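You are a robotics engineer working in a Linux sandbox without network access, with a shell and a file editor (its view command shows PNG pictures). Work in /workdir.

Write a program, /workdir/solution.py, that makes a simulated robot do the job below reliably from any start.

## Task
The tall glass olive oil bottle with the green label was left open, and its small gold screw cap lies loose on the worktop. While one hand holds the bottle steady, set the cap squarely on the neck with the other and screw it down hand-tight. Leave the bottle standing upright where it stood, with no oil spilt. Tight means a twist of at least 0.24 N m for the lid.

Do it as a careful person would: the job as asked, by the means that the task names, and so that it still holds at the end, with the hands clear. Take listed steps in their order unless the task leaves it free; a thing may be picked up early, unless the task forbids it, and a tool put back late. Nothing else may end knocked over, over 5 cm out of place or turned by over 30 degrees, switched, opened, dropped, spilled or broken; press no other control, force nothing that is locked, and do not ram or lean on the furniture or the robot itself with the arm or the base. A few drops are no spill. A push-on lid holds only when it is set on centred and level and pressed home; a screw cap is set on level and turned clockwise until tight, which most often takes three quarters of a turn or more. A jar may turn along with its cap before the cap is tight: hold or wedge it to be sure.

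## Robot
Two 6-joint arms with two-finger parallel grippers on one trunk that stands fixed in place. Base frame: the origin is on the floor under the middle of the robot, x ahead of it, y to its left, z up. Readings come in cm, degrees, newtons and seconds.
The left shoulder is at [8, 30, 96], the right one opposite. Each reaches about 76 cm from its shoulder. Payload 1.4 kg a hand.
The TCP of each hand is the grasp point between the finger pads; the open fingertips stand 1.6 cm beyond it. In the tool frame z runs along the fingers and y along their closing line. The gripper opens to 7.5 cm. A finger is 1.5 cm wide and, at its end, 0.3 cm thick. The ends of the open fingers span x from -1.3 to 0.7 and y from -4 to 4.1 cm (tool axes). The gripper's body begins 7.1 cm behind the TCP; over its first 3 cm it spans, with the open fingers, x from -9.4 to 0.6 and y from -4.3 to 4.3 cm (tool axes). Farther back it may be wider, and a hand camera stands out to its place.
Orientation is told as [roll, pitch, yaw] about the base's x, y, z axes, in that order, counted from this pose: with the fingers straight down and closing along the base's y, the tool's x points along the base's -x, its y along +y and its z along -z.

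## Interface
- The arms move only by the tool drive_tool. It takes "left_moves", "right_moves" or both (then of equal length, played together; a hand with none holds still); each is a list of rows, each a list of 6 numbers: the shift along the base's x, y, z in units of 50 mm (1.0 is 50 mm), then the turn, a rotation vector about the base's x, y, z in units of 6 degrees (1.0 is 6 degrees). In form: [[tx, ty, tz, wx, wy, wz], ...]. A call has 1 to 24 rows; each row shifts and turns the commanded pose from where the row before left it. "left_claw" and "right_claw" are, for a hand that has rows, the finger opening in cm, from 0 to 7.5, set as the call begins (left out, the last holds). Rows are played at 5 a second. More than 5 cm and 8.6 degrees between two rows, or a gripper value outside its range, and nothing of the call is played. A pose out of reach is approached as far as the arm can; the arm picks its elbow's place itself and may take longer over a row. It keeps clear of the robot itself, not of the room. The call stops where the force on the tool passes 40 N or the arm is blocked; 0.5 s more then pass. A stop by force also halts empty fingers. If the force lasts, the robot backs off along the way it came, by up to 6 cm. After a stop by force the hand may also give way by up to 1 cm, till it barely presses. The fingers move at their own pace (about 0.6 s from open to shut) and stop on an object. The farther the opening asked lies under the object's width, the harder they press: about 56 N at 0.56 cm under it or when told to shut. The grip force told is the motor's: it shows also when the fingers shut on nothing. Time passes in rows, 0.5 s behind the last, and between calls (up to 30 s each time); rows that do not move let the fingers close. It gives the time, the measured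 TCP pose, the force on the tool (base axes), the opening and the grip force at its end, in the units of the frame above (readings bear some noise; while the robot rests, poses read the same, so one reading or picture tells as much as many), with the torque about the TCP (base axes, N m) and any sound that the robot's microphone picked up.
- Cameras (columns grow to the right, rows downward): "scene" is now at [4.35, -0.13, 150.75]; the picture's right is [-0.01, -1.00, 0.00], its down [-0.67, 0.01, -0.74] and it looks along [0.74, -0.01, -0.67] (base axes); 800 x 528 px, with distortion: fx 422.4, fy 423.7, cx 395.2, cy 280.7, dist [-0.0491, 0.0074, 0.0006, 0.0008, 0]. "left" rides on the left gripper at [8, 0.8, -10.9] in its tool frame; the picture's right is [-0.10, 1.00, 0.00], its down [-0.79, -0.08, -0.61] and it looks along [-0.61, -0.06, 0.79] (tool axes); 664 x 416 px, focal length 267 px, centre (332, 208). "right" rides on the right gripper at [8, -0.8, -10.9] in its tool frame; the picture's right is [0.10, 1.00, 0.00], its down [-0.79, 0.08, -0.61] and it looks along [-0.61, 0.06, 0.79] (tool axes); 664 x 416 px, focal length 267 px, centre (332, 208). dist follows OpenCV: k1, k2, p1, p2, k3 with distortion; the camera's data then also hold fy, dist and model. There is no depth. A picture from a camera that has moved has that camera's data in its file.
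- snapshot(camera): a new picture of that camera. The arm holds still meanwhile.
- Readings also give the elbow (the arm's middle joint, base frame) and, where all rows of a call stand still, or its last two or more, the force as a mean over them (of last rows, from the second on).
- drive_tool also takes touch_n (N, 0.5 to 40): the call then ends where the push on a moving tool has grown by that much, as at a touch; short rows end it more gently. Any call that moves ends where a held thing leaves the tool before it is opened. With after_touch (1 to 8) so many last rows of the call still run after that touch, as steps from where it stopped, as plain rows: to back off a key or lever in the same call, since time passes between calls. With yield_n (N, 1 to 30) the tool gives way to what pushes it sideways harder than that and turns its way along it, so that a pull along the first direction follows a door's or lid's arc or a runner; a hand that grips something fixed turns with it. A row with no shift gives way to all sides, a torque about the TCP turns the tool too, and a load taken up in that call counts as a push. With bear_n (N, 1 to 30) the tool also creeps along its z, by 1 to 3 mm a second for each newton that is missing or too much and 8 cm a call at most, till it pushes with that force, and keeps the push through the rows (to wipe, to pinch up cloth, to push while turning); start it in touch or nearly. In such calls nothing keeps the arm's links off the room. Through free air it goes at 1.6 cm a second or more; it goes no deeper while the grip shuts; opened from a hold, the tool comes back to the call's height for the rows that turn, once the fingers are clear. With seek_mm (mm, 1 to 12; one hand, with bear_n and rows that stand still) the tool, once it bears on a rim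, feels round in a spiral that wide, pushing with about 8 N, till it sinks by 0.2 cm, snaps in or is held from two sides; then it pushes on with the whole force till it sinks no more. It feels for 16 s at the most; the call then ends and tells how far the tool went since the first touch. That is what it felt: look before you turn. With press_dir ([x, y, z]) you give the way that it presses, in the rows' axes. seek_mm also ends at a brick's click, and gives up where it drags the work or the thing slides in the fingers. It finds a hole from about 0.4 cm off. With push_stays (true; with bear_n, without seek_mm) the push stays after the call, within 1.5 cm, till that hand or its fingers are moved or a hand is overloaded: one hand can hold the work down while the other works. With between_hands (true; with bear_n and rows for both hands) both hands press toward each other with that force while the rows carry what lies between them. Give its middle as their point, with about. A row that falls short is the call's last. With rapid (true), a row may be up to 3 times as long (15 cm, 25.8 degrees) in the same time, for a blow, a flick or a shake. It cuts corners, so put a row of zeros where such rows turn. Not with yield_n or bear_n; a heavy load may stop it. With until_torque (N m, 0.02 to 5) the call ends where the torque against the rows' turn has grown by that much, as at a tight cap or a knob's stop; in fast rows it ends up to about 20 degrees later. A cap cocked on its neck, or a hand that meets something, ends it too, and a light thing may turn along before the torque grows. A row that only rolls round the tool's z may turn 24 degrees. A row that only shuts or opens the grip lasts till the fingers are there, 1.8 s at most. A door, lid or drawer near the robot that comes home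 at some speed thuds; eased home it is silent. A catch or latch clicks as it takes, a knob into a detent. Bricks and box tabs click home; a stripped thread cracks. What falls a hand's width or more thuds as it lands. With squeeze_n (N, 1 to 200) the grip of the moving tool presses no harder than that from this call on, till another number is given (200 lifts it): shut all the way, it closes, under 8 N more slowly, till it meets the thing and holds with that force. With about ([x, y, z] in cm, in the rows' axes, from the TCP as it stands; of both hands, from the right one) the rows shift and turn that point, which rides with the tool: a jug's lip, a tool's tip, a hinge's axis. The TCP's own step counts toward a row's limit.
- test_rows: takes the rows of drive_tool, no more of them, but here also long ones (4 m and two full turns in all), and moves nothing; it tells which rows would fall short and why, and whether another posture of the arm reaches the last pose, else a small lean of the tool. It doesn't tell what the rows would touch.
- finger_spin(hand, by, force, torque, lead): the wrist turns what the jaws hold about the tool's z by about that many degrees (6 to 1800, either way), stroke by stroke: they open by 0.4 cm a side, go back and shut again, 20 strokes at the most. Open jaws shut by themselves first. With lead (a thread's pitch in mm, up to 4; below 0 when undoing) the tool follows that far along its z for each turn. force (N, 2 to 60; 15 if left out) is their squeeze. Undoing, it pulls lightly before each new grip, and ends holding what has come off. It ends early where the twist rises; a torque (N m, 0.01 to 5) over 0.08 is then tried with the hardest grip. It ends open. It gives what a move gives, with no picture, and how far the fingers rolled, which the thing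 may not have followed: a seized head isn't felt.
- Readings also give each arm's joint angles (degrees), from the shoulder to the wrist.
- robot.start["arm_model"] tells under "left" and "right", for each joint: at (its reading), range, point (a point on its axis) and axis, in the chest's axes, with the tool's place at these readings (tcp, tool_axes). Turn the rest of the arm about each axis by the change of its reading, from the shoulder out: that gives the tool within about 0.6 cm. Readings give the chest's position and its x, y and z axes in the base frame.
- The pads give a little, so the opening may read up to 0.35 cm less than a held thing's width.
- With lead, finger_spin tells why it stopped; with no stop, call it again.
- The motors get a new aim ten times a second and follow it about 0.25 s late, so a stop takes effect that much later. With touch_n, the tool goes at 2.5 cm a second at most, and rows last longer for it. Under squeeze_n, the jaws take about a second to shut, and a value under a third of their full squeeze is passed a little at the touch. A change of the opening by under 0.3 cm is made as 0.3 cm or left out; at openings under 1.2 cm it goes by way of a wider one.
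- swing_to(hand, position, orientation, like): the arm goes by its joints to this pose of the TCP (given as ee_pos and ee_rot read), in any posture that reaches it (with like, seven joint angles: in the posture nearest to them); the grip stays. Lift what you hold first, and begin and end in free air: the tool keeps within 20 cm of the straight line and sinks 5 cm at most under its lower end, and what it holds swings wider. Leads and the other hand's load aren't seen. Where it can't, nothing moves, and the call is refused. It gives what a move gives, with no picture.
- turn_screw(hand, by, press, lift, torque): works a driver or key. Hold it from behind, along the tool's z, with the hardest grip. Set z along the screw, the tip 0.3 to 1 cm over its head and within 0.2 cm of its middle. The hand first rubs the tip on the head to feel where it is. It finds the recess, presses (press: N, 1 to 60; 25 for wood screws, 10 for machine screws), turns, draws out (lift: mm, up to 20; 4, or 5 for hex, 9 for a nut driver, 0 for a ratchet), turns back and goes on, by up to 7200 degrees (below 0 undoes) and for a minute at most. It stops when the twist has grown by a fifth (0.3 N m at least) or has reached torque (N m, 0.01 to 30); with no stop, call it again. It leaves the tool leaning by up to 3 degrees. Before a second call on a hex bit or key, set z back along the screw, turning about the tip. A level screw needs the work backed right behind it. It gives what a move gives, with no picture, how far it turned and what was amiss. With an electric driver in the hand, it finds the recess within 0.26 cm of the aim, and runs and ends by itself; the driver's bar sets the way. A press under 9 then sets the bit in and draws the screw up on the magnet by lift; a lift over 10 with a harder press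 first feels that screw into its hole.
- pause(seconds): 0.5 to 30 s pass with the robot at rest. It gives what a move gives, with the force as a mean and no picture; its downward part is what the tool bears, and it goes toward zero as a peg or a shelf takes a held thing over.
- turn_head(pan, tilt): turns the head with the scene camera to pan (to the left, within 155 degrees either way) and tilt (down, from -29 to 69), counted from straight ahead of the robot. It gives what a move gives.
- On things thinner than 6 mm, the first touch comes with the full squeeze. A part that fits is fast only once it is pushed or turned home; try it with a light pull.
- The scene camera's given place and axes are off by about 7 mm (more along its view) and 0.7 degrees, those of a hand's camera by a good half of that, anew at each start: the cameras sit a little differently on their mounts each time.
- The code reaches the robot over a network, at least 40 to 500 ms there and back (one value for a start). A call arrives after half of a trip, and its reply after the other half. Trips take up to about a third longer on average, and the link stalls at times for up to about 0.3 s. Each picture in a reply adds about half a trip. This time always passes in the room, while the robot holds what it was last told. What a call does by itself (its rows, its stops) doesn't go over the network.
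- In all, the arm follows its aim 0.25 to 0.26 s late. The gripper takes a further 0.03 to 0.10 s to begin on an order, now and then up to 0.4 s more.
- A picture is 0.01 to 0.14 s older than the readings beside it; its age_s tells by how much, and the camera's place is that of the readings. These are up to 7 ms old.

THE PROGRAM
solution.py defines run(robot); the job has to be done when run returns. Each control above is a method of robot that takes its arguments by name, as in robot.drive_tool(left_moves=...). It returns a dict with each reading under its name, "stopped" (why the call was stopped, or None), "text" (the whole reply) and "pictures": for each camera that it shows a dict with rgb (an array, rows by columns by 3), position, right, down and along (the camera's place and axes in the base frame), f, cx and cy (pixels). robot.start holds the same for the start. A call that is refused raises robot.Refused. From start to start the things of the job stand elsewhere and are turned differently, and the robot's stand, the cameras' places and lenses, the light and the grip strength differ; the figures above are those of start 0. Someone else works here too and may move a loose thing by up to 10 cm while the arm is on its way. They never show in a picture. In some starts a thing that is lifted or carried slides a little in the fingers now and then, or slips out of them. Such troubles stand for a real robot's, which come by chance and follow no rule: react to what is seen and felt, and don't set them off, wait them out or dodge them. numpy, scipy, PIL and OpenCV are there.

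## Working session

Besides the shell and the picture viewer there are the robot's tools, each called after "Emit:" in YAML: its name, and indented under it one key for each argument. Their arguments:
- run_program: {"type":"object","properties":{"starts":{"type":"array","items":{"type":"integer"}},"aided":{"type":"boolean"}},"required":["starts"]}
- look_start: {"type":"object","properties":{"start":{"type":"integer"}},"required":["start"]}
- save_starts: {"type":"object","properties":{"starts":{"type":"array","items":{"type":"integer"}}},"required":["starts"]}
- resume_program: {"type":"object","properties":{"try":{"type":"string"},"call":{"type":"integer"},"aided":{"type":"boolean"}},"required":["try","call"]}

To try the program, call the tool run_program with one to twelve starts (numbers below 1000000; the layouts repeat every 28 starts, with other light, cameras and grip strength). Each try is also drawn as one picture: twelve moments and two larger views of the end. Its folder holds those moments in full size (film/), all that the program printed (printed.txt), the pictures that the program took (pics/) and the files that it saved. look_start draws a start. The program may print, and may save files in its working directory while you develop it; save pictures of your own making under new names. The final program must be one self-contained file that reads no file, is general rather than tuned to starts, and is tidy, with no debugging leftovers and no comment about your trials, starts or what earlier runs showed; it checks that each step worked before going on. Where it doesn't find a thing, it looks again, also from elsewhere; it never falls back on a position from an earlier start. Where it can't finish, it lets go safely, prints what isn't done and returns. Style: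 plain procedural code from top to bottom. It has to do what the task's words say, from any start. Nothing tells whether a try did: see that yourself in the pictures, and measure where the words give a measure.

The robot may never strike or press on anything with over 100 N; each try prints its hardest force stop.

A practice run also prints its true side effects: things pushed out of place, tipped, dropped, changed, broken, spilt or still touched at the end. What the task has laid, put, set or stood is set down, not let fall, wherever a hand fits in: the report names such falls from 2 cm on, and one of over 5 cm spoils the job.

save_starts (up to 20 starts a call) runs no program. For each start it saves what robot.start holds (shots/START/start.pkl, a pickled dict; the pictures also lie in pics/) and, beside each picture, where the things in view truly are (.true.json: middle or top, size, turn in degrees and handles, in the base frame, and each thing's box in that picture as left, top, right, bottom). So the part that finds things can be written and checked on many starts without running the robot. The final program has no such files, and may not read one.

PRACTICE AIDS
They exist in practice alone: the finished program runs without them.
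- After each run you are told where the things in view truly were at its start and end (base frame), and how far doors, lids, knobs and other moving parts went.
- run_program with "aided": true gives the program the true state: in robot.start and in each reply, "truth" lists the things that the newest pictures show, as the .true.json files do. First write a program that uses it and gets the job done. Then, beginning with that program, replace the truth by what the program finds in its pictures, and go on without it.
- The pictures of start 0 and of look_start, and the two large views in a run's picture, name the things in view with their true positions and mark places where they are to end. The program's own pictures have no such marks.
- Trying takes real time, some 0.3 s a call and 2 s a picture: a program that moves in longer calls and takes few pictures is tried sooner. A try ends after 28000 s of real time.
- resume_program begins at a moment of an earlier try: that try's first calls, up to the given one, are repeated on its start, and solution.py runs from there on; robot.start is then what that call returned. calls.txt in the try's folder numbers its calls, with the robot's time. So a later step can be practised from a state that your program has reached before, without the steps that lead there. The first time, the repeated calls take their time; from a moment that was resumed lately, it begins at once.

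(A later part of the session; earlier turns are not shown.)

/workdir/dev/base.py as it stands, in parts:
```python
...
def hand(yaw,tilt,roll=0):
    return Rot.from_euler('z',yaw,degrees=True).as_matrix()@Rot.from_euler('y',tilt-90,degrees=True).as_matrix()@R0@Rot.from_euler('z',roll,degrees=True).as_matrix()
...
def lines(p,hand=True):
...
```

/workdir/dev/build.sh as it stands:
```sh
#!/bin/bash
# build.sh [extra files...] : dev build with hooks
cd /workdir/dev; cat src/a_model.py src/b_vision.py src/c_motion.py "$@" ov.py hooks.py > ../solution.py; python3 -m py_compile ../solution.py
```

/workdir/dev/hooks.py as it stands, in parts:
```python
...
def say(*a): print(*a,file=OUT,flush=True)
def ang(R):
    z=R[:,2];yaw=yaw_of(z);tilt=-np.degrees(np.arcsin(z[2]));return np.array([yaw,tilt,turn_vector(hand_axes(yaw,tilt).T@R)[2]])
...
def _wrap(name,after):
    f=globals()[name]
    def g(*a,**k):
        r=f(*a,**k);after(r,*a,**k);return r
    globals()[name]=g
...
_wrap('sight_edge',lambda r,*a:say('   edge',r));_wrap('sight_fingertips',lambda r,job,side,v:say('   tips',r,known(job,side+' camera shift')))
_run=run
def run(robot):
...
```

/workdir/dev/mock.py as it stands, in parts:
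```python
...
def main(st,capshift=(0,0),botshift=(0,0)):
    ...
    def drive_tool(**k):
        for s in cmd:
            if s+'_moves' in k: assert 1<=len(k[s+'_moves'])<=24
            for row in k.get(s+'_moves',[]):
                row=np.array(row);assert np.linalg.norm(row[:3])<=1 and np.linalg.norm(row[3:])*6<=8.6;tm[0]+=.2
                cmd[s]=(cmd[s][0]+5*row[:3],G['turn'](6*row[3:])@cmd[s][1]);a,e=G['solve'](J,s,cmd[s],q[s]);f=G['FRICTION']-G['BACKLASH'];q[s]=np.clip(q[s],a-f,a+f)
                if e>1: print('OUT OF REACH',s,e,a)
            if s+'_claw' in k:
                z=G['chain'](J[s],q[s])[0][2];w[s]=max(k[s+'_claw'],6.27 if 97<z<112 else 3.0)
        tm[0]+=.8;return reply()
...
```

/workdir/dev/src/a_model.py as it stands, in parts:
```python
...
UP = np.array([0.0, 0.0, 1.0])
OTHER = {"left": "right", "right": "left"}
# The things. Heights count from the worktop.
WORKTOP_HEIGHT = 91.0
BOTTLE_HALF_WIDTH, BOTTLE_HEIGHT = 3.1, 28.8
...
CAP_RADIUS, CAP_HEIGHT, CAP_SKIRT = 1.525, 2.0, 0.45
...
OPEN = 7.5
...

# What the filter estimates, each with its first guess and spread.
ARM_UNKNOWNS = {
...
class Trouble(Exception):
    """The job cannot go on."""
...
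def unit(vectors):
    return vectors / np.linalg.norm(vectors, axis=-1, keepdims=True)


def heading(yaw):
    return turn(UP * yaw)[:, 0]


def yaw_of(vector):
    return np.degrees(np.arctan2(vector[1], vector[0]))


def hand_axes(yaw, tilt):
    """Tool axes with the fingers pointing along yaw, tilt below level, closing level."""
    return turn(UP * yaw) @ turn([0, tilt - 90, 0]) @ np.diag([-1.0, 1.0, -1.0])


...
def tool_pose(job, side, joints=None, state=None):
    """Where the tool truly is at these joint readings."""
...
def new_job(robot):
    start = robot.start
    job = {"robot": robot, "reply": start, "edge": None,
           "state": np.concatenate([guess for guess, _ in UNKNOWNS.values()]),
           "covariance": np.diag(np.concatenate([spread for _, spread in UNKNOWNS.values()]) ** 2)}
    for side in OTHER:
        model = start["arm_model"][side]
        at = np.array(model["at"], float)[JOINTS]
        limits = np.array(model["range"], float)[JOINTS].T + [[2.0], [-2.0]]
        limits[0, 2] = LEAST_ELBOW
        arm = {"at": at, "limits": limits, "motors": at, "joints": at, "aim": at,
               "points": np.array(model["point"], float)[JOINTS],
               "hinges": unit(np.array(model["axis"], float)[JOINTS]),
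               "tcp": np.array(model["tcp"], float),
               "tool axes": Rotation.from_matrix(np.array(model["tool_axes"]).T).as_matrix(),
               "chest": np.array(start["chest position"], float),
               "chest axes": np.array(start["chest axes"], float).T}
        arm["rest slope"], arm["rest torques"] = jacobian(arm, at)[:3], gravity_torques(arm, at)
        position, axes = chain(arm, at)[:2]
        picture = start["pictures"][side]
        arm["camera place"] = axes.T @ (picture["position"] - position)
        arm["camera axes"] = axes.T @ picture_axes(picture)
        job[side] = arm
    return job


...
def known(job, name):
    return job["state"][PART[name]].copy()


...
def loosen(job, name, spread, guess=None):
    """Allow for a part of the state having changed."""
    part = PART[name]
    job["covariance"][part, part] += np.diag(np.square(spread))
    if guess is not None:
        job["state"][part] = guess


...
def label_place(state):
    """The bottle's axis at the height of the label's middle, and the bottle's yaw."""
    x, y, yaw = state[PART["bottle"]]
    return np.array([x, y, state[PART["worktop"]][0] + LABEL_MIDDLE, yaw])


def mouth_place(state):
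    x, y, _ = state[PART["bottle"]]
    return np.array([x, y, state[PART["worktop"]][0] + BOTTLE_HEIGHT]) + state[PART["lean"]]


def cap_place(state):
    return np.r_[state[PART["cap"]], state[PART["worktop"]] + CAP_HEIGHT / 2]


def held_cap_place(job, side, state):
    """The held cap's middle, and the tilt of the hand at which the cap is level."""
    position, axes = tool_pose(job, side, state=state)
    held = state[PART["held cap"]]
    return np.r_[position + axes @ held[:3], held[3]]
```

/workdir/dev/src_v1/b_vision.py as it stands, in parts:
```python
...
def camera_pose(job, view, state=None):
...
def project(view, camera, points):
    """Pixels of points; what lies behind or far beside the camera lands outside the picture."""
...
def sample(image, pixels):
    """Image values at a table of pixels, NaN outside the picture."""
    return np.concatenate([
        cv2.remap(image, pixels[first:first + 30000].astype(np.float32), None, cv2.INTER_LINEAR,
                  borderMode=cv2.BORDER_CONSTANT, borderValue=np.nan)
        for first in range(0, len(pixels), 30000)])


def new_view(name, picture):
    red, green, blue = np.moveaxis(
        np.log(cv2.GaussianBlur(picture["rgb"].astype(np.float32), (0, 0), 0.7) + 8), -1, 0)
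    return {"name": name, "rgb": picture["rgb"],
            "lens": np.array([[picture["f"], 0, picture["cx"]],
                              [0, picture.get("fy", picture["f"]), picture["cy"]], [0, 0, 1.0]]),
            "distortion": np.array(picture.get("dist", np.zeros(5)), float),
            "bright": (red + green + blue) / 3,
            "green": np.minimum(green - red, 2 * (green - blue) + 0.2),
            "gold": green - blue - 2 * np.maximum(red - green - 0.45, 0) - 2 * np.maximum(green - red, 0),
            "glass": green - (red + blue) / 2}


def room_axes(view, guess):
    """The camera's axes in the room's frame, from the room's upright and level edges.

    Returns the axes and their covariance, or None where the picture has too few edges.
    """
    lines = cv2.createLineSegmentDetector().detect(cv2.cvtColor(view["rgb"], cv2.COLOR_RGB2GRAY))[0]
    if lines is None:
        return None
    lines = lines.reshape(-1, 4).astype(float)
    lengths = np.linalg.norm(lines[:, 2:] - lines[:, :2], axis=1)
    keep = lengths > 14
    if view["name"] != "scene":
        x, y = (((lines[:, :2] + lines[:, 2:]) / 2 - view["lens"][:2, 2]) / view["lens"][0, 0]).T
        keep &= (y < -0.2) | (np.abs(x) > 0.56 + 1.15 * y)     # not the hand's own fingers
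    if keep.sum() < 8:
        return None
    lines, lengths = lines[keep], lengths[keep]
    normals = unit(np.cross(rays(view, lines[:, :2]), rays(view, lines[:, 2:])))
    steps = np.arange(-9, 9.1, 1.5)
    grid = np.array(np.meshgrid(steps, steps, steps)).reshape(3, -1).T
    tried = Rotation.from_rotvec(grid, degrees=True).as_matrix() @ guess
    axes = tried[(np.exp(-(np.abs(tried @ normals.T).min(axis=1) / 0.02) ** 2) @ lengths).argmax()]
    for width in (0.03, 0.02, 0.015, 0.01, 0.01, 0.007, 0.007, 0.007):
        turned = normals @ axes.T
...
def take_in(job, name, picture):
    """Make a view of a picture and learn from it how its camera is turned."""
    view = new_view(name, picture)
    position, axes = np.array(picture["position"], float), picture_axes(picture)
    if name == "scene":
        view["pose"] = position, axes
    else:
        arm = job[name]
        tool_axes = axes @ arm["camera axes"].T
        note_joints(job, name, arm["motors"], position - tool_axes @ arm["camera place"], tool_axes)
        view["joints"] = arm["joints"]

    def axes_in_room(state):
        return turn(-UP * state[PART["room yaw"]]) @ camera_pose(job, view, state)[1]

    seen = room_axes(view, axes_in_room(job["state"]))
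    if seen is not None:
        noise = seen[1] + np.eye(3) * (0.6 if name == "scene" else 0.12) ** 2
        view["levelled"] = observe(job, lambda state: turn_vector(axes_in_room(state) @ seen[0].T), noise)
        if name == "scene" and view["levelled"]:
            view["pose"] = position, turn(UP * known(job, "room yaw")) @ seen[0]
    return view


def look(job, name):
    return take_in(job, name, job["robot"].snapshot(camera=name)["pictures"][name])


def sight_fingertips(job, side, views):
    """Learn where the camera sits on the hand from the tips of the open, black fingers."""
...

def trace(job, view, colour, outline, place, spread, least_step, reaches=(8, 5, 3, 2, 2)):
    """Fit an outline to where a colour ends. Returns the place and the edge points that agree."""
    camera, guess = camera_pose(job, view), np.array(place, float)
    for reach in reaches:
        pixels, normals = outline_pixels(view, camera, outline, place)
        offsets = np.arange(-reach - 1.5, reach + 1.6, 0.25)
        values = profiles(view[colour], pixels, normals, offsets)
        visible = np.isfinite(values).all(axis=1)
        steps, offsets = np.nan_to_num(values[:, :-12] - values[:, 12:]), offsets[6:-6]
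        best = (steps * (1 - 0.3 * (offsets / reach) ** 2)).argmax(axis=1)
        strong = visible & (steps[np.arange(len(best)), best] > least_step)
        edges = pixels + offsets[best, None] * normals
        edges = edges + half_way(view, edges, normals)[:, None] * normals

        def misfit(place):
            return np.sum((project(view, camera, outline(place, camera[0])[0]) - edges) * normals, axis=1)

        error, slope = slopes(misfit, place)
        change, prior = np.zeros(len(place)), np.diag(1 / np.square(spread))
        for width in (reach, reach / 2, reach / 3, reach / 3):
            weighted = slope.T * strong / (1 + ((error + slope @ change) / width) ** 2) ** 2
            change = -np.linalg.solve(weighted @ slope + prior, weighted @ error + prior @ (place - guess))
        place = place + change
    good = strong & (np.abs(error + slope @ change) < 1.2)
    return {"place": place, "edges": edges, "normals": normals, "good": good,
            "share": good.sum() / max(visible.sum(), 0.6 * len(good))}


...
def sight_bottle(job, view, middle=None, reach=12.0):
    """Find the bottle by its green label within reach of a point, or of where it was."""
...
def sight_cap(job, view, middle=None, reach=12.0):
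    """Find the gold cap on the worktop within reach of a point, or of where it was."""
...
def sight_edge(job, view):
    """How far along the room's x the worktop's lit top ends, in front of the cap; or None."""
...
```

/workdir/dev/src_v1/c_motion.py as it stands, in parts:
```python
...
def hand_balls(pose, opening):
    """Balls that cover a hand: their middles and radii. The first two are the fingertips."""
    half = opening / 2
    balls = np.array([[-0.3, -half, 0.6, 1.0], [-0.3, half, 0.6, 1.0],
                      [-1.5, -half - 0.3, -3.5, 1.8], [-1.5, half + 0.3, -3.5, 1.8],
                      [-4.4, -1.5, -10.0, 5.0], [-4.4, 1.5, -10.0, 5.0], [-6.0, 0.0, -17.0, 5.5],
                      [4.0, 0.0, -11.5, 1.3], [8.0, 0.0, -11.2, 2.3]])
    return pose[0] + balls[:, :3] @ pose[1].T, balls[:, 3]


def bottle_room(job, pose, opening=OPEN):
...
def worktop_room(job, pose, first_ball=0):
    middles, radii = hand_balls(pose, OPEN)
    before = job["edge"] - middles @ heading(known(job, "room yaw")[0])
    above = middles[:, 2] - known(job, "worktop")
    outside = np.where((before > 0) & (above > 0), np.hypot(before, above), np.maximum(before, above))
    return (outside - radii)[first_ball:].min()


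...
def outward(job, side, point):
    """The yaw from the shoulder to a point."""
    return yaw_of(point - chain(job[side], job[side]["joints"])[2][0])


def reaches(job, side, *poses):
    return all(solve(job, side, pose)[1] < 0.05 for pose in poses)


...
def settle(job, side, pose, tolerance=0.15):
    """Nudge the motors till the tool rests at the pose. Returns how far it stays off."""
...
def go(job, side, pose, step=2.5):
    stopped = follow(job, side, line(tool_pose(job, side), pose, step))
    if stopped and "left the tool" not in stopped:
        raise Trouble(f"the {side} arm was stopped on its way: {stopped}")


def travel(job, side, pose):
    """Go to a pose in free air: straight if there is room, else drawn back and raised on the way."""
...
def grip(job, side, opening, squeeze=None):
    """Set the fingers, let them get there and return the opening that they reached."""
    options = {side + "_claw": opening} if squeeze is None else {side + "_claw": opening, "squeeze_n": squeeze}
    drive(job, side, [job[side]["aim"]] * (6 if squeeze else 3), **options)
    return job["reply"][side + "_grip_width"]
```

View /tmp/m.png

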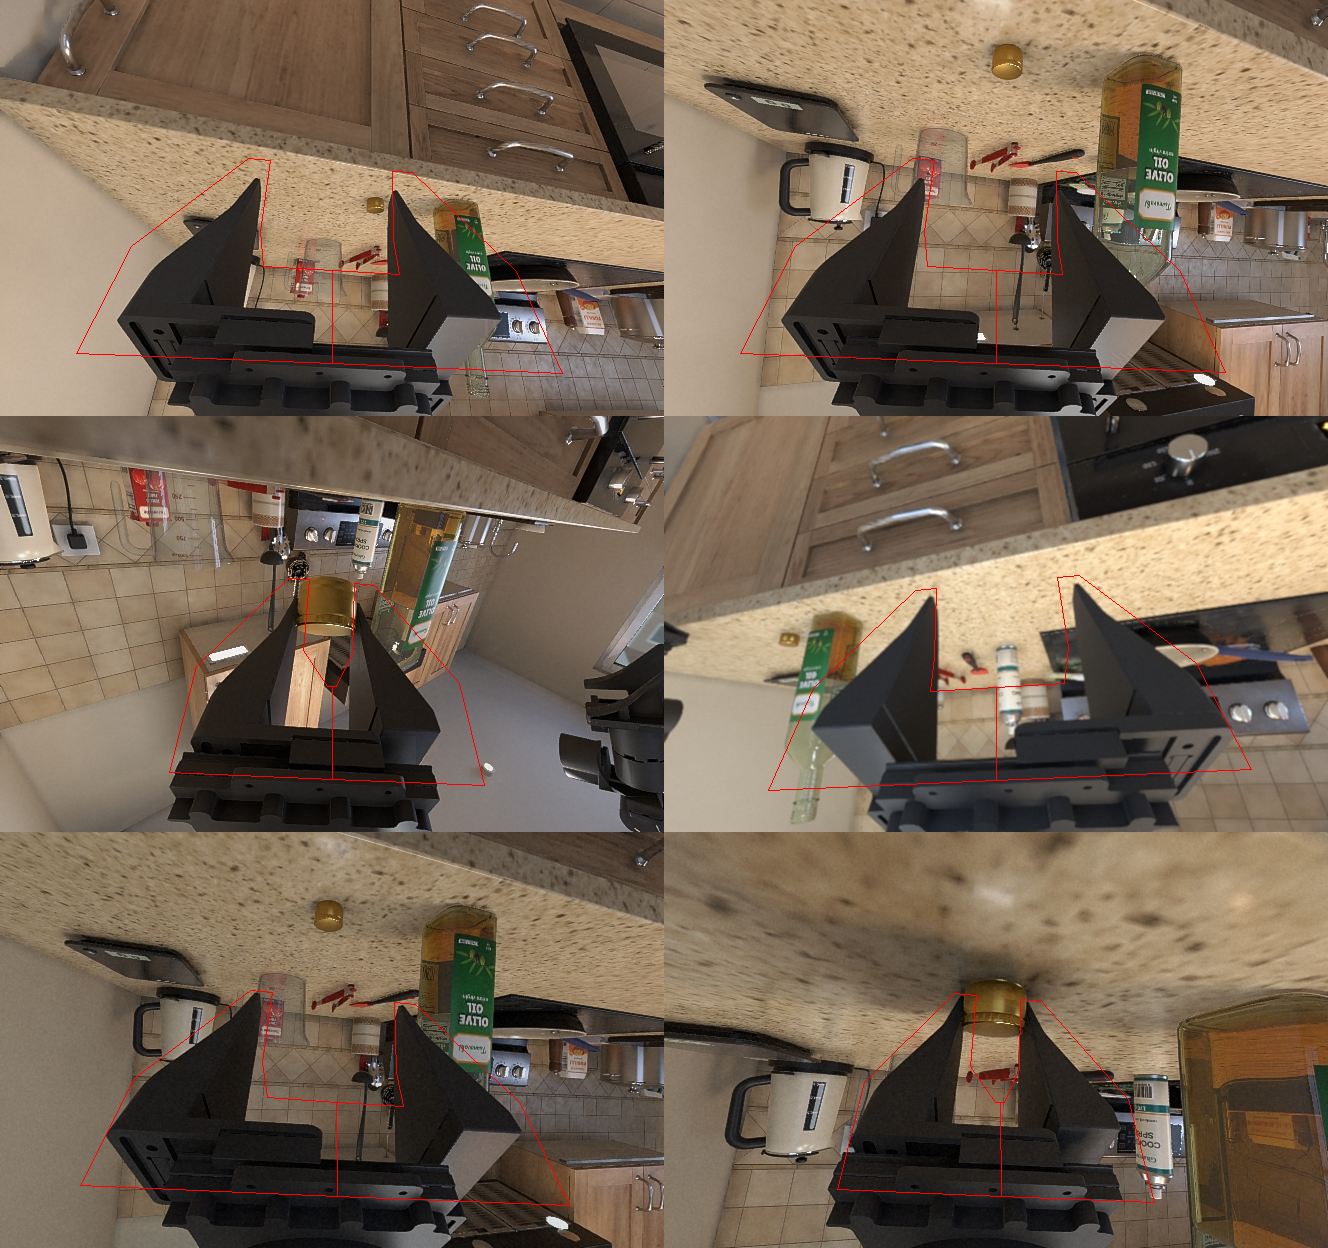

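```bash
cd /workdir/dev; python3 - <<'E'
p='src/b_vision.py';s=open(p).read()
s=s.replace('''            "glass": green - (red + blue) / 2}
''','''            "glass": green - (red + blue) / 2}


def hide_hand(job, view):
    """Blank out the part of a hand camera's picture that the hand itself fills."""
    side = view["name"]
    half = job["reply"][side + "_grip_width"] / 2
    finger = np.array([[0.7, half - 0.3, 2.1], [0.7, half + 0.7, 2.1], [0.7, half + 2.3, -6.6], [-4, half - 0.3, -6.6]])
    body = np.array([[0.7, -6, -6.2], [0.7, 6, -6.2], [0.7, 4, -11], [0.7, -4, -11]])
    position, axes = tool_pose(job, side)
    for corners in (finger, finger * [1, -1, 1], body):
        pixels = project(view, camera_pose(job, view), position + corners @ axes.T).astype(np.int32)
        for colour in ("green", "glass"):
            cv2.fillConvexPoly(view[colour], pixels, np.nan)
''')
s=s.replace('''    keep = lengths > 14
    if view["name"] != "scene":
        x, y = (((lines[:, :2] + lines[:, 2:]) / 2 - view["lens"][:2, 2]) / view["lens"][0, 0]).T
        keep &= (y < -0.2) | (np.abs(x) > 0.56 + 1.15 * y)     # not the hand's own fingers
    if keep.sum() < 8:
''','''    keep = (lengths > 14) & np.isfinite(sample(view["green"], (lines[:, None, :2] + lines[:, None, 2:]) / 2))[:, 0]
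    if keep.sum() < 8:
''')
s=s.replace('''        view["joints"] = arm["joints"]

''','''        view["joints"] = arm["joints"]
        hide_hand(job, view)
        if position[2] < WORKTOP_HEIGHT + 12 and axes[2, 2] < 0.3 and position[0] > job["edge"] - 12:
            return view     # the worktop fills the picture, and its grain is no guide

''')
s=s.replace('''def trace(job, view, colour, outline, place, spread, least_step, reaches=(8, 5, 3, 2, 2)):
    """Fit an outline to where a colour ends. Returns the place and the edge points that agree."""
''','''def trace(job, view, colour, outline, place, spread, least_step, reaches=(8, 5, 3, 2, 2)):
    """Fit an outline to where a colour ends. Returns the place and the edge points that agree."""
''')
open(p,'w').write(s)
p='src/a_model.py';s=open(p).read()
s=s.replace('"edge": None,','"edge": NEAREST_EDGE,').replace('WORKTOP_HEIGHT = 91.0','WORKTOP_HEIGHT, NEAREST_EDGE = 91.0, 42.0')
open(p,'w').write(s)
E
cat > src/d_job.py <<'E'

# ---------------------------------------------------------------- finding the things

def park_pose(side, yaw=10, tilt=60):
    sign = 1 if side == "left" else -1
    return np.array([36.0, 28.0 * sign, 105.0]), hand_axes(-yaw * sign, tilt)


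def views_round(job):
    """Pictures of the worktop from more and more places."""
    yield look(job, "scene")
    for side in OTHER:
        for yaw in (40, 10):
            travel(job, side, park_pose(side, yaw, 35))
            yield look(job, side)
        travel(job, side, park_pose(side))
    if "head pan, tilt" in job["robot"].start:
        for pan in (25, -25, 0):
            job["robot"].turn_head(pan=pan, tilt=42)
            yield look(job, "scene")


def find_things(job):
    found_bottle = False
    for view in views_round(job):
        found_bottle = found_bottle or sight_bottle(job, view, [62.0, 0.0], 30)
        if found_bottle and sight_cap(job, view, known(job, "bottle")[:2], 26):
            job["edge"] = sight_edge(job, view) or job["edge"]
            return
    raise Trouble("the cap is nowhere to be seen" if found_bottle else "the bottle is nowhere to be seen")


def survey(job, side):
    """Show a hand's camera the bottle, the cap and the worktop's edge from nearby."""
    label = label_place(job["state"])[:3]
    yaw = outward(job, side, label)
    for back, rise, tilt in ((20, 5, 32), (17, 7, 38), (23, 3, 28), (14, 9, 42)):
        pose = label - back * heading(yaw) + rise * UP, hand_axes(yaw, tilt)
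        if not reaches(job, side, pose):
            continue
        travel(job, side, pose)
        view = look(job, side)
        if side not in job["calibrated"] and sight_fingertips(job, side, [job[side]["first view"], view]):
            job["calibrated"].append(side)
        if sight_bottle(job, view):
            sight_cap(job, view)
            job["edge"] = sight_edge(job, view) or job["edge"]
            return
    raise Trouble(f"the {side} hand's camera does not find the bottle")


# ---------------------------------------------------------------- planning the grips

def stroke_range(job, side, tilt):
    """The least and the greatest yaw at which a hand of this tilt reaches the cap on the neck."""
    mouth = mouth_place(job["state"])
    straight = outward(job, side, mouth)
    yaws = [yaw for yaw in straight + np.arange(-30, 31, 5)
            if reaches(job, side, (mouth + 0.5 * UP, hand_axes(yaw, tilt)))]
    return (min(yaws), max(yaws)) if yaws else (straight, straight)


def plan_capper(job):
    """The hand that screws the cap on, and its tilt."""
    side = "left" if known(job, "bottle")[1] > 2.5 else "right"
    for least_range in (49, 39, 24):
        for tilt in (3, 0, 7, -3, 11, -6):
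            if np.ptp(stroke_range(job, side, tilt)) > least_range:
                return side, tilt
    raise Trouble("the bottle's neck is out of reach")


def grip_pose(cap, yaw, tilt):
    """The pose that takes the cap by its flanks with the fingers just clear of the worktop."""
    slant = np.radians(tilt)
    height = 0.4 + 0.7 * np.cos(slant) + max(1.6 * np.sin(slant), -SPOT_DEPTH * np.sin(slant))
    return cap + (max(height, 1.3) - CAP_HEIGHT / 2) * UP, hand_axes(yaw, tilt)


def plan_grip(job, side, cap, tilts):
    """The first pose with room and reach in which a hand can take or leave the cap, or None."""
    for tilt in tilts:
        for aside in (0, 10, -10, 20, -20):
            pose = grip_pose(cap, outward(job, side, cap) + aside, tilt)
            if (worktop_room(job, pose, 7) > 1.5 and bottle_room(job, pose) > 2.0
                    and reaches(job, side, pose, (pose[0] + 3 * UP, pose[1]))):
                return pose
    return None


def plan_fetch(job, capper, tilt):
    """A hand and the poses in which it takes the cap and leaves it near the worktop's edge."""
    cap, ahead = cap_place(job["state"]), heading(known(job, "room yaw")[0])
    across = np.cross(UP, ahead)
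    beside = (cap[:2] - known(job, "bottle")[:2]) @ across[:2]
    near_edge = cap + (job["edge"] + SPOT_DEPTH - cap @ ahead) * ahead
    offsets = sorted(np.sign(beside) * np.arange(11, 24, 2.0), key=lambda offset: abs(offset - beside))
    spots = [near_edge + (offset - beside) * across for offset in offsets]
    spots = [spot for spot in spots if plan_grip(job, capper, spot, [tilt])]
    for steep in (45, 40, 50, 35, 30, 60, 25):
        for side in sorted(OTHER, reverse=bool(cap[1] < 0)):
            take = plan_grip(job, side, cap, [steep])
            for spot in spots if take else []:
                leave = plan_grip(job, side, spot, [steep])
                if leave:
                    return side, take, leave
    raise Trouble("the cap is out of reach")


# ---------------------------------------------------------------- taking the cap

def yaw_and_tilt(pose):
    return yaw_of(pose[1][:, 2]), -np.degrees(np.arcsin(pose[1][2, 2]))


def holds_cap(job, side):
    return 2.7 < job["reply"][side + "_grip_width"] < 3.5


def take_cap(job, side, pose):
    """Close in on the cap under the hand's camera and grip it. False if it is not where it was."""
    yaw, tilt = yaw_and_tilt(pose)
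    ahead, planned = heading(yaw), cap_place(job["state"])
    looking = hand_axes(yaw, max(tilt, 30))
    for back, rise in ((7, 7), (2.5, 3.2)):
        travel(job, side, (cap_place(job["state"]) - back * ahead + rise * UP, looking))
        if not sight_cap(job, look(job, side)) or np.linalg.norm(cap_place(job["state"]) - planned) > 2.5:
            return False
    pose = grip_pose(cap_place(job["state"]), yaw, tilt)
    before = pose[0] - 2.0 * pose[1][:, 2] + 1.0 * UP, pose[1]
    go(job, side, before, 1.5)
    go(job, side, pose, 0.6)
    settle(job, side, pose)
    grip(job, side, 0.0, CARRY_SQUEEZE)
    position, axes = tool_pose(job, side)
    loosen(job, "held cap", [1, 1, 1, 10], np.r_[axes.T @ (cap_place(job["state"]) - position) * [1, 0, 1], tilt])
    return holds_cap(job, side)


def back_off(job, side, back=6.0, rise=0.0):
    """Open the fingers and draw them straight back."""
    grip(job, side, OPEN)
    position, axes = tool_pose(job, side)
    go(job, side, (position - back * axes[:, 2] + rise * UP, axes), 1.5)


def fetch_cap(job, capper, tilt):
    """Move the cap to the worktop's edge, where a level hand has room for its camera."""
    side, take, leave = plan_fetch(job, capper, tilt)
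    if take_cap(job, side, take):
        position, axes = tool_pose(job, side)
        leave = np.r_[leave[0][:2], position[2]], leave[1]
        go(job, side, (position + 1.2 * UP, axes), 0.6)
        go(job, side, (leave[0] + 1.2 * UP, leave[1]), 1.5)
        go(job, side, leave, 0.4)
        settle(job, side, leave)
        if holds_cap(job, side):
            loosen(job, "cap", [0.5, 0.5], held_cap_place(job, side, job["state"])[:2])
    back_off(job, side, 4.0, 2.0)
    if side != capper:
        travel(job, side, park_pose(side))


def pick_up_cap(job):
    """Get the cap into a level hand. Returns that hand."""
    for _ in range(6):
        side, tilt = plan_capper(job)
        pose = plan_grip(job, side, cap_place(job["state"]), [tilt])
        if pose is None:
            fetch_cap(job, side, tilt)
        elif take_cap(job, side, pose):
            return side
        else:
            back_off(job, side, 4.0, 2.0)
    raise Trouble("the cap could not be gripped")


# ---------------------------------------------------------------- holding the bottle

def plan_hold(job, side):
    label = label_place(job["state"])
    inward = np.sign(outward(job, side, label[:3]) - label[3])
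    for askew, short in ((0, 0.5), (0, 1.0), (4, 1.0), (8, 1.0), (10, 1.5), (12, 2.0)):
        yaw = label[3] + inward * askew
        pose = label[:3] - 2.5 * UP - short * heading(yaw), hand_axes(yaw, 0)
        if reaches(job, side, (pose[0] + 0.3 * heading(yaw), pose[1])):
            return pose
    raise Trouble("the bottle is out of the other hand's reach")


def hold_bottle(job, side):
    for _ in range(4):
        planned = known(job, "bottle")
        for back in (13.0, 6.5):
            position, axes = plan_hold(job, side)
            travel(job, side, (position - back * axes[:, 2], axes))
            if not sight_bottle(job, look(job, side)) or np.linalg.norm((known(job, "bottle") - planned)[:2]) > 2:
                survey(job, side)
                break
        else:
            position, axes = plan_hold(job, side)
            settle(job, side, (position - 5.5 * axes[:, 2], axes))
            go(job, side, (position, axes), 1.0)
            settle(job, side, (position, axes))
            if 5.8 < grip(job, side, 0.0, HOLD_SQUEEZE) < 6.9:
                return
            back_off(job, side, 8.0)
    raise Trouble("the bottle could not be gripped")


# ---------------------------------------------------------------- setting the cap on

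def cap_pose(job, middle, yaw):
    """The pose of the hand that holds the cap level with its middle at a point."""
    held = known(job, "held cap")
    axes = hand_axes(yaw, held[3])
    return middle - axes @ held[:3], axes


def lift_cap(job, side):
    """Carry the cap up, and wait beside the neck."""
    position, axes = tool_pose(job, side)
    mouth = mouth_place(job["state"])
    yaw = outward(job, side, mouth)
    aside = unit((position - mouth) @ np.cross(UP, heading(yaw)) * np.cross(UP, heading(yaw)))
    go(job, side, (position + 2 * UP, axes), 0.7)
    go(job, side, (np.r_[position[:2], mouth[2] + 2.0], axes))
    go(job, side, cap_pose(job, mouth + 7 * aside + 4 * UP - 2 * heading(yaw), yaw))
E
python3 - <<'E'
p='src/a_model.py';s=open(p).read()
s=s.replace('''# What the filter estimates''','''# The work.
SPOT_DEPTH = 4.5
CARRY_SQUEEZE, HOLD_SQUEEZE = 25, 45

# What the filter estimates''')
s=s.replace('"edge": NEAREST_EDGE,','"edge": NEAREST_EDGE, "calibrated": [],')
open(p,'w').write(s)
E
cat > e5.py <<'E'
def sight_held_cap(job,side,view): return True
def truth_servo(job,side):
    if not TRUTH: return
    b=np.array(TRUTH['olive oil bottle']['centre'])+14.4*UP;c=np.array(TRUTH['lid']['centre'])
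    say('   est rel',held_cap_place(job,side,job['state'])[:3]-mouth_place(job['state']),'true rel',c-b,'lid',TRUTH['lid'])
    return c-b
def save(job,name):
    _pk.dump({k:v for k,v in job.items() if k!='robot'},open(name+'.pkl','wb'));say('saved',name,'at call',job['robot'].n)
def run(robot):
    job=new_job(robot)
    for side in OTHER: job[side]['first view']=take_in(job,side,robot.start['pictures'][side])
    find_things(job)
    for side in OTHER: go(job,side,park_pose(side))
    for side in OTHER:
        survey(job,side);travel(job,side,park_pose(side))
    side=pick_up_cap(job);say('capper',side,known(job,'held cap'))
    lift_cap(job,side);look(job,side)
    hold_bottle(job,OTHER[side]);look(job,OTHER[side]);look(job,side)
    M=mouth_place(job['state']);lo,hi=stroke_range(job,side,known(job,'held cap')[3]);say('range',lo,hi)
    for yaw,up in ((lo+8,4),((lo+hi)/2,4),(hi-8,4),(hi-8,2.5)):
        P=cap_pose(job,M+up*UP,yaw);go(job,side,P,1.5);settle(job,side,P);look(job,side);truth_servo(job,side)
    job['capper']=side;save(job,'hover')
E
sed -i 's#src/c_motion.py "\$@"#src/c_motion.py src/d_job.py "$@"#' build.sh; ./build.sh e5.py; time python3 mock.py 0 1 2 7 10 14 16 21
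```

```text
Traceback (most recent call last):
  File "/workdir/dev/mock.py", line 41, in <module>
    for st in sys.argv[1:]: print(st,main(int(st))[0])
                                     ~~~~^^^^^^^^^
  File "/workdir/dev/mock.py", line 39, in main
    G['run'](r);return tm[0],G
    ~~~~~~~~^^^
  File "<string>", line 1046, in run
  File "<string>", line 984, in run
  File "<string>", line 910, in pick_up_cap
  File "<string>", line 889, in fetch_cap
  File "<string>", line 847, in plan_fetch
Trouble: the cap is out of reach

real	0m2.496s
user	0m2.427s
sys	0m0.116s
```

```bash
cd /workdir; ls runs/007_start17/film runs/004_start9/film; python3 - <<'E'
import cv2,numpy as np,glob
f=sorted(glob.glob('runs/004_start9/film/*'));print([cv2.imread(x).shape for x in f][:3])
im=[cv2.imread(f[i]) for i in (3,5,7,9)]
cv2.imwrite('/tmp/m.png',np.vstack([np.hstack(im[:2]),np.hstack(im[2:])]))
E
```

```text
runs/004_start9/film:
00_0s.png
01_6s.png
02_12s.png
03_22s.png
04_28s.png
05_30s.png
06_35s.png
07_37s.png
08_42s.png
09_54s.png
10_55s.png
11_55s.png

runs/007_start17/film:
00_0s.png
01_18s.png
02_38s.png
03_56s.png
04_73s.png
05_91s.png
06_104s.png
07_125s.png
08_151s.png
09_180s.png
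10_213s.png
11_239s.png
[(400, 640, 3), (400, 640, 3), (400, 640, 3)]
```

View /tmp/m.png

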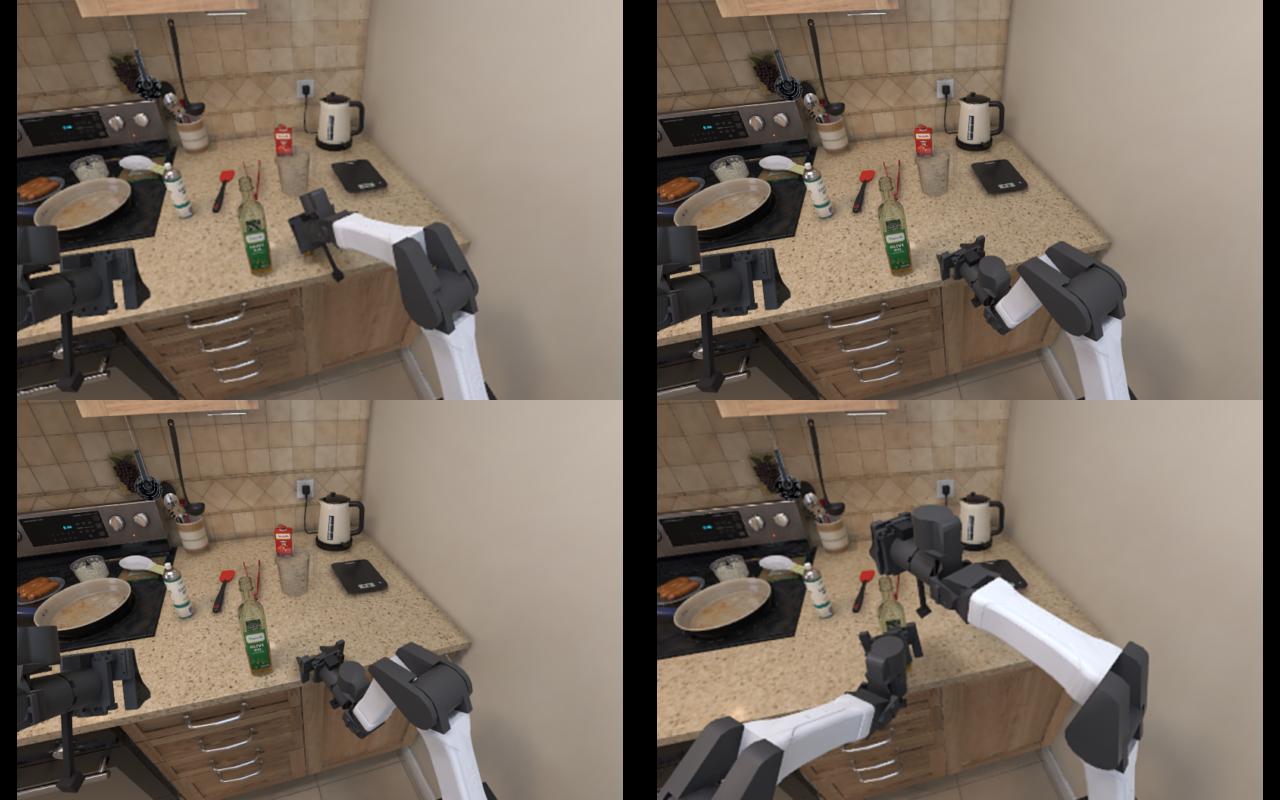

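```bash
cd /workdir/dev; python3 - <<'E'
p='src/c_motion.py';s=open(p).read()
s=s.replace('[4.0, 0.0, -11.5, 1.3], [8.0, 0.0, -11.2, 2.3]]','[4.5, 0.0, -11.5, 1.3], [8.5, 0.0, -11.5, 1.9]]')
open(p,'w').write(s)
p='src/d_job.py';s=open(p).read()
a=s.index('def grip_pose');b=s.index('# ---------------------------------------------------------------- taking the cap')
s=s[:a]+'''def grip_pose(cap, yaw, tilt, short):
    """The pose that takes the cap by its flanks, short of its axis, with the fingers just clear of the worktop."""
    slant = np.radians(tilt)
    height = 0.4 + 0.7 * np.cos(slant) + max(1.6 * np.sin(slant), -SPOT_DEPTH * np.sin(slant))
    return cap + (max(height, 1.3) - CAP_HEIGHT / 2) * UP - short * heading(yaw), hand_axes(yaw, tilt)


def plan_grip(job, side, cap, tilts, shorts=(0.0,)):
    """The roomiest yaw, tilt and shortness at which a hand can take or leave the cap, or None."""
    straight, choices = outward(job, side, cap), []
    for tilt, aside, short in itertools.product(tilts, (0, 10, -10, 20, -20, 30, -30), shorts):
        pose = grip_pose(cap, straight + aside, tilt, short)
        free = min(worktop_room(job, pose, 7), bottle_room(job, pose) - 0.5)
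        if free > 0.7:
            worth = min(free, 2.5) - short - abs(aside) / 50 - abs(tilt - tilts[0]) / 50
            choices.append((worth, pose, (straight + aside, tilt, short)))
    for _, pose, way in sorted(choices, key=lambda choice: -choice[0]):
        if reaches(job, side, (pose[0] + 1.5 * UP + 0.3 * heading(way[0]), pose[1]), pose):
            return way
    return None


def plan_fetch(job, capper, tilt):
    """A hand, the way it takes the cap, and the pose in which it leaves it near the worktop's edge."""
    cap, ahead = cap_place(job["state"]), heading(known(job, "room yaw")[0])
    across = np.cross(UP, ahead)
    beside = (cap[:2] - known(job, "bottle")[:2]) @ across[:2]
    near_edge = cap + (job["edge"] + SPOT_DEPTH - cap @ ahead) * ahead
    offsets = sorted(np.sign(beside) * np.arange(11, 24, 2.0), key=lambda offset: abs(offset - beside))
    spots = [near_edge + (offset - beside) * across for offset in offsets]
    for side in sorted(OTHER, reverse=bool(beside < 0)):
        take = plan_grip(job, side, cap, (45, 50, 55, 65, 40, 35, 30, 25), (0.0, 0.7))
        for spot in spots if take else []:
            leave = plan_grip(job, side, spot, take[1:2], take[2:])
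            if leave and plan_grip(job, capper, spot, [tilt]):
                return side, take, grip_pose(spot, *leave)
    raise Trouble("the cap is out of reach")


'''+s[b:]
s=s.replace('''def yaw_and_tilt(pose):
    return yaw_of(pose[1][:, 2]), -np.degrees(np.arcsin(pose[1][2, 2]))


''','')
s=s.replace('def take_cap(job, side, pose):','def take_cap(job, side, yaw, tilt, short):').replace('    yaw, tilt = yaw_and_tilt(pose)\n','')
s=s.replace('grip_pose(cap_place(job["state"]), yaw, tilt)','grip_pose(cap_place(job["state"]), yaw, tilt, short)')
s=s.replace('take_cap(job, side, take)','take_cap(job, side, *take)')
s=s.replace('''        pose = plan_grip(job, side, cap_place(job["state"]), [tilt])
        if pose is None:''','''        way = plan_grip(job, side, cap_place(job["state"]), [tilt])
        if way is None:''').replace('elif take_cap(job, side, pose):','elif take_cap(job, side, *way):')
open(p,'w').write(s)
p='src/a_model.py';s=open(p).read()
s=s.replace('import cv2\n','import itertools\n\nimport cv2\n')
open(p,'w').write(s)
p='hooks.py';s=open(p).read()
s=s.replace("_run=run","for _n in ('plan_capper','plan_fetch','plan_grip','plan_hold'): _wrap(_n,lambda r,*a,_n=_n,**k:r and say('  ',_n,a[1:2],(r[0],ang(r[1])) if _n=='plan_hold' else r[:2] if _n=='plan_fetch' else r))\n_run=run")
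open(p,'w').write(s)
p='mock.py';s=open(p).read()
s=s.replace("print(st,main(int(st))[0])","""
        try: print(st,round(main(int(st))[0]),*[l.strip().replace('np.float64','') for l in open('/tmp/mock/log.txt') if l.strip().startswith(('plan_fetch','capper','range'))],[l.strip() for l in open('/tmp/mock/log.txt') if 'plan_hold' in l][-1:])
        except Exception as e: print(st,'FAIL',repr(e))""")
open(p,'w').write(s)
E
./build.sh e5.py; time python3 mock.py 0 1 2 3 4 6 8 9 10 14 16 21
```

```text
0 94 plan_fetch ('left',) ('right', ((12.101763662970974), 30, 0.0)) capper left [0.3  0.   0.02 3.  ] range -48.16118652948522 11.83881347051478 ["plan_hold ('right',) (array([66.5, 10. , 98.5]), array([0., 0., 0.]))"]
1 69 plan_fetch ('right',) ('right', ((11.491383113776028), 45, 0.0)) capper right [ 0.3  -0.    0.02  3.  ] range -3.908643293659477 56.09135670634052 ["plan_hold ('left',) (array([56.5, -5. , 98.5]), array([0., 0., 0.]))"]
2 77 plan_fetch ('left',) ('right', ((25.70166178476921), 45, 0.0)) capper left [ 0.3  -0.    0.01  3.  ] range -51.40533517807508 8.594664821924926 ["plan_hold ('right',) (array([56.5, 10. , 98.5]), array([0., 0., 0.]))"]
OUT OF REACH left 1.0007706944125463 [ 29.78  49.87  24.    23.18 118.75   0.23]
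OUT OF REACH left 1.0140449169313124 [ 29.72  49.44  24.    18.56 118.8   -0.25]
OUT OF REACH left 1.0136924438315518 [ 29.72  49.44  24.    18.56 118.8   -0.25]
OUT OF REACH left 1.0088880652824364 [ 29.72  49.44  24.    18.07 118.8   -0.25]
OUT OF REACH left 1.0146282333581156 [ 29.72  49.44  24.    17.58 118.8   -0.25]
OUT OF REACH left 1.0144520609990413 [ 29.72  49.44  24.    17.58 118.8   -0.25]
OUT OF REACH left 1.0144518676419751 [ 29.72  49.44  24.    17.58 118.8   -0.25]
OUT OF REACH left 1.0144518674306184 [ 29.72  49.44  24.    17.58 118.8   -0.25]
OUT OF REACH left 1.0144518674296703 [ 29.72  49.44  24.    17.58 118.8   -0.25]
OUT OF REACH left 1.0144518674295995 [ 29.72  49.44  24.    17.58 118.8   -0.25]
OUT OF REACH left 1.0144518674295995 [ 29.72  49.44  24.    17.58 118.8   -0.25]
OUT OF REACH left 1.0144518674295995 [ 29.72  49.44  24.    17.58 118.8   -0.25]
3 104 plan_fetch ('left',) ('right', ((8.174038433886142), 35, 0.0)) capper left [ 0.3 -0.   0.   0. ] range -52.27754520875569 7.72245479124431 ["plan_hold ('right',) (array([66.5,  5. , 98.5]), array([0., 0., 0.]))"]
4 77 plan_fetch ('left',) ('right', ((19.566420132826494), 45, 0.0)) capper left [ 0.3  -0.    0.02  3.  ] range -54.082937780757376 5.91706221924262 ["plan_hold ('right',) (array([61.5,  5. , 98.5]), array([0., 0., 0.]))"]
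6 85 plan_fetch ('right',) ('right', ((15.158967009687865), 45, 0.0)) capper right [ 0.3  -0.    0.02  3.  ] range -1.837874112474779 58.16212588752522 ["plan_hold ('left',) (array([61.5,  0. , 98.5]), array([0., 0., 0.]))"]
8 78 plan_fetch ('left',) ('right', ((13.782994896573292), 40, 0.0)) capper left [ 0.3  -0.    0.02  3.  ] range -49.63827268935347 10.361727310646533 ["plan_hold ('right',) (array([61.5, 10. , 98.5]), array([0., 0., 0.]))"]
9 70 plan_fetch ('right',) ('right', ((16.504361381755018), 45, 0.0)) capper right [ 0.31 -0.    0.02  3.  ] range 0.4655449194598802 60.46554491945988 ["plan_hold ('left',) (array([56.5,  0. , 98.5]), array([0., 0., 0.]))"]
OUT OF REACH right 1.001326206395624 [ 29.8   48.35  24.    22.35 118.83  -0.02]
OUT OF REACH right 1.0063336039765385 [ 29.8   46.19  24.    20.03 118.83   0.23]
OUT OF REACH right 1.006292936583431 [ 29.8   46.19  24.    20.03 118.83   0.23]
OUT OF REACH right 1.0019331227242003 [ 29.8   49.31  24.    22.06 118.81  -0.02]
OUT OF REACH right 1.014174469217942 [15.06 49.15 24.   18.13 60.68 -0.25]
OUT OF REACH right 1.013918635467423 [15.06 49.15 24.   18.13 60.68 -0.25]
OUT OF REACH right 1.0129557938085623 [15.06 49.15 24.   18.18 60.68 -0.25]
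OUT OF REACH right 1.0120449468157624 [15.06 49.15 24.   18.23 60.68 -0.25]
OUT OF REACH right 1.0120449468157624 [15.06 49.15 24.   18.23 60.68 -0.25]
OUT OF REACH right 1.011186509443237 [15.06 49.15 24.   18.28 60.68 -0.25]
OUT OF REACH right 1.0103808568815662 [15.06 49.15 24.   18.33 60.68 -0.25]
OUT OF REACH right 1.0110480684818637 [15.06 49.15 24.   18.33 60.68 -0.25]
OUT OF REACH right 1.0110537127968102 [15.06 49.15 24.   18.33 60.68 -0.25]
OUT OF REACH right 1.0110537605500602 [15.06 49.15 24.   18.33 60.68 -0.25]
OUT OF REACH right 1.0110537609536336 [15.06 49.15 24.   18.33 60.68 -0.25]
10 97 plan_fetch ('right',) ('right', ((9.762616365802803), 40, 0.0)) capper right [ 0.3 -0.   0.   0. ] range -7.7030735469757445 52.296926453024255 ["plan_hold ('left',) (array([66.5, -5. , 98.5]), array([0., 0., 0.]))"]
14 76 plan_fetch ('left',) ('right', ((27.93700457486459), 45, 0.0)) capper left [ 0.3  -0.    0.02  3.  ] range -53.50448499068687 6.495515009313131 ["plan_hold ('right',) (array([51.5, 10. , 98.5]), array([0., 0., 0.]))"]
OUT OF REACH right 1.0527162154129 [25.96 49.23 24.   16.05 90.45  0.24]
OUT OF REACH right 1.0494814692992989 [25.96 49.23 24.   16.05 90.45  0.24]
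OUT OF REACH right 1.0483542389427325 [25.96 49.26 24.   16.05 90.45  0.24]
OUT OF REACH right 1.0482846169343003 [25.96 49.3  24.   16.05 90.45  0.24]
OUT OF REACH right 1.04940104682922 [25.96 49.3  24.   16.05 90.45  0.24]
OUT OF REACH right 1.0494219209025673 [25.96 49.3  24.   16.05 90.45  0.24]
OUT OF REACH right 1.0494223116624248 [25.96 49.3  24.   16.05 90.45  0.24]
OUT OF REACH right 1.0494223189773162 [25.96 49.3  24.   16.05 90.45  0.24]
OUT OF REACH right 1.0494223191145802 [25.96 49.3  24.   16.05 90.45  0.24]
OUT OF REACH right 1.0494223191170542 [25.96 49.3  24.   16.05 90.45  0.24]
OUT OF REACH right 1.0494223191169885 [25.96 49.3  24.   16.05 90.45  0.24]
OUT OF REACH right 1.0181788749386318 [20.51 58.11 24.   23.31 68.05  1.49]
OUT OF REACH right 1.0144927844385614 [20.51 58.11 24.   23.3  68.05  1.49]
OUT OF REACH right 1.0160551514287715 [20.51 56.35 24.   21.98 68.07  1.52]
OUT OF REACH right 1.0195899671831363 [20.51 54.6  24.   20.66 68.09  1.55]
OUT OF REACH right 1.0189265073067382 [20.51 54.6  24.   20.66 68.09  1.55]
OUT OF REACH right 1.0177040327535143 [20.51 56.8  24.   22.49 68.09  1.55]
OUT OF REACH right 1.0108098351035606 [20.51 59.   24.   24.31 68.09  1.55]
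OUT OF REACH right 1.0122860799658984 [20.51 59.   24.   24.31 68.09  1.55]
OUT OF REACH right 1.0149519478476068 [20.51 56.67 24.   22.4  68.09  1.55]
OUT OF REACH right 1.0192928865650417 [20.51 54.34 24.   20.5  68.09  1.55]
OUT OF REACH right 1.0192718969169743 [20.51 54.34 24.   20.5  68.09  1.55]
OUT OF REACH right 1.0314549931403043 [20.54 53.02 24.   15.04 67.43  0.98]
OUT OF REACH right 1.0313822580270269 [20.54 53.02 24.   15.04 67.43  0.98]
OUT OF REACH right 1.0299001885236003 [20.54 53.02 24.   15.07 67.43  1.21]
OUT OF REACH right 1.0282952330201875 [20.54 53.02 24.   15.11 67.43  1.44]
OUT OF REACH right 1.0282952330201875 [20.54 53.02 24.   15.11 67.43  1.44]
OUT OF REACH right 1.0275611478945044 [20.54 53.02 24.   15.14 67.43  1.46]
OUT OF REACH right 1.0319156423809237 [20.54 53.02 24.   15.18 67.43  1.47]
OUT OF REACH right 1.0319156423809237 [20.54 53.02 24.   15.18 67.43  1.47]
OUT OF REACH right 1.0319876545270776 [20.54 53.02 24.   15.22 67.43  1.49]
OUT OF REACH right 1.032005549657796 [20.54 53.02 24.   15.25 67.43  1.5 ]
OUT OF REACH right 1.0318592303789818 [20.54 53.02 24.   15.25 67.43  1.5 ]
16 104 plan_fetch ('right',) ('right', ((14.038350240227084), 40, 0.0)) capper right [ 0.33 -0.   -0.02 -3.  ] range 1.1918308885967086 51.19183088859671 ["plan_hold ('left',) (array([66.5,  0. , 98.5]), array([0., 0., 0.]))"]
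21 80 plan_fetch ('left',) ('right', ((7.749331121023044), 35, 0.0)) capper left [ 0.3  -0.    0.02  3.  ] range -44.97154294259652 15.028457057403477 ["plan_hold ('right',) (array([61.5, 15. , 98.5]), array([0., 0., 0.]))"]
real	0m43.352s
user	0m42.691s
sys	0m0.381s
```

```bash
cd /workdir/dev; sed -i 's/if e>1: print/if e>1.6: print/' mock.py; ./build.sh e5.py
```

```text
(no output)
```

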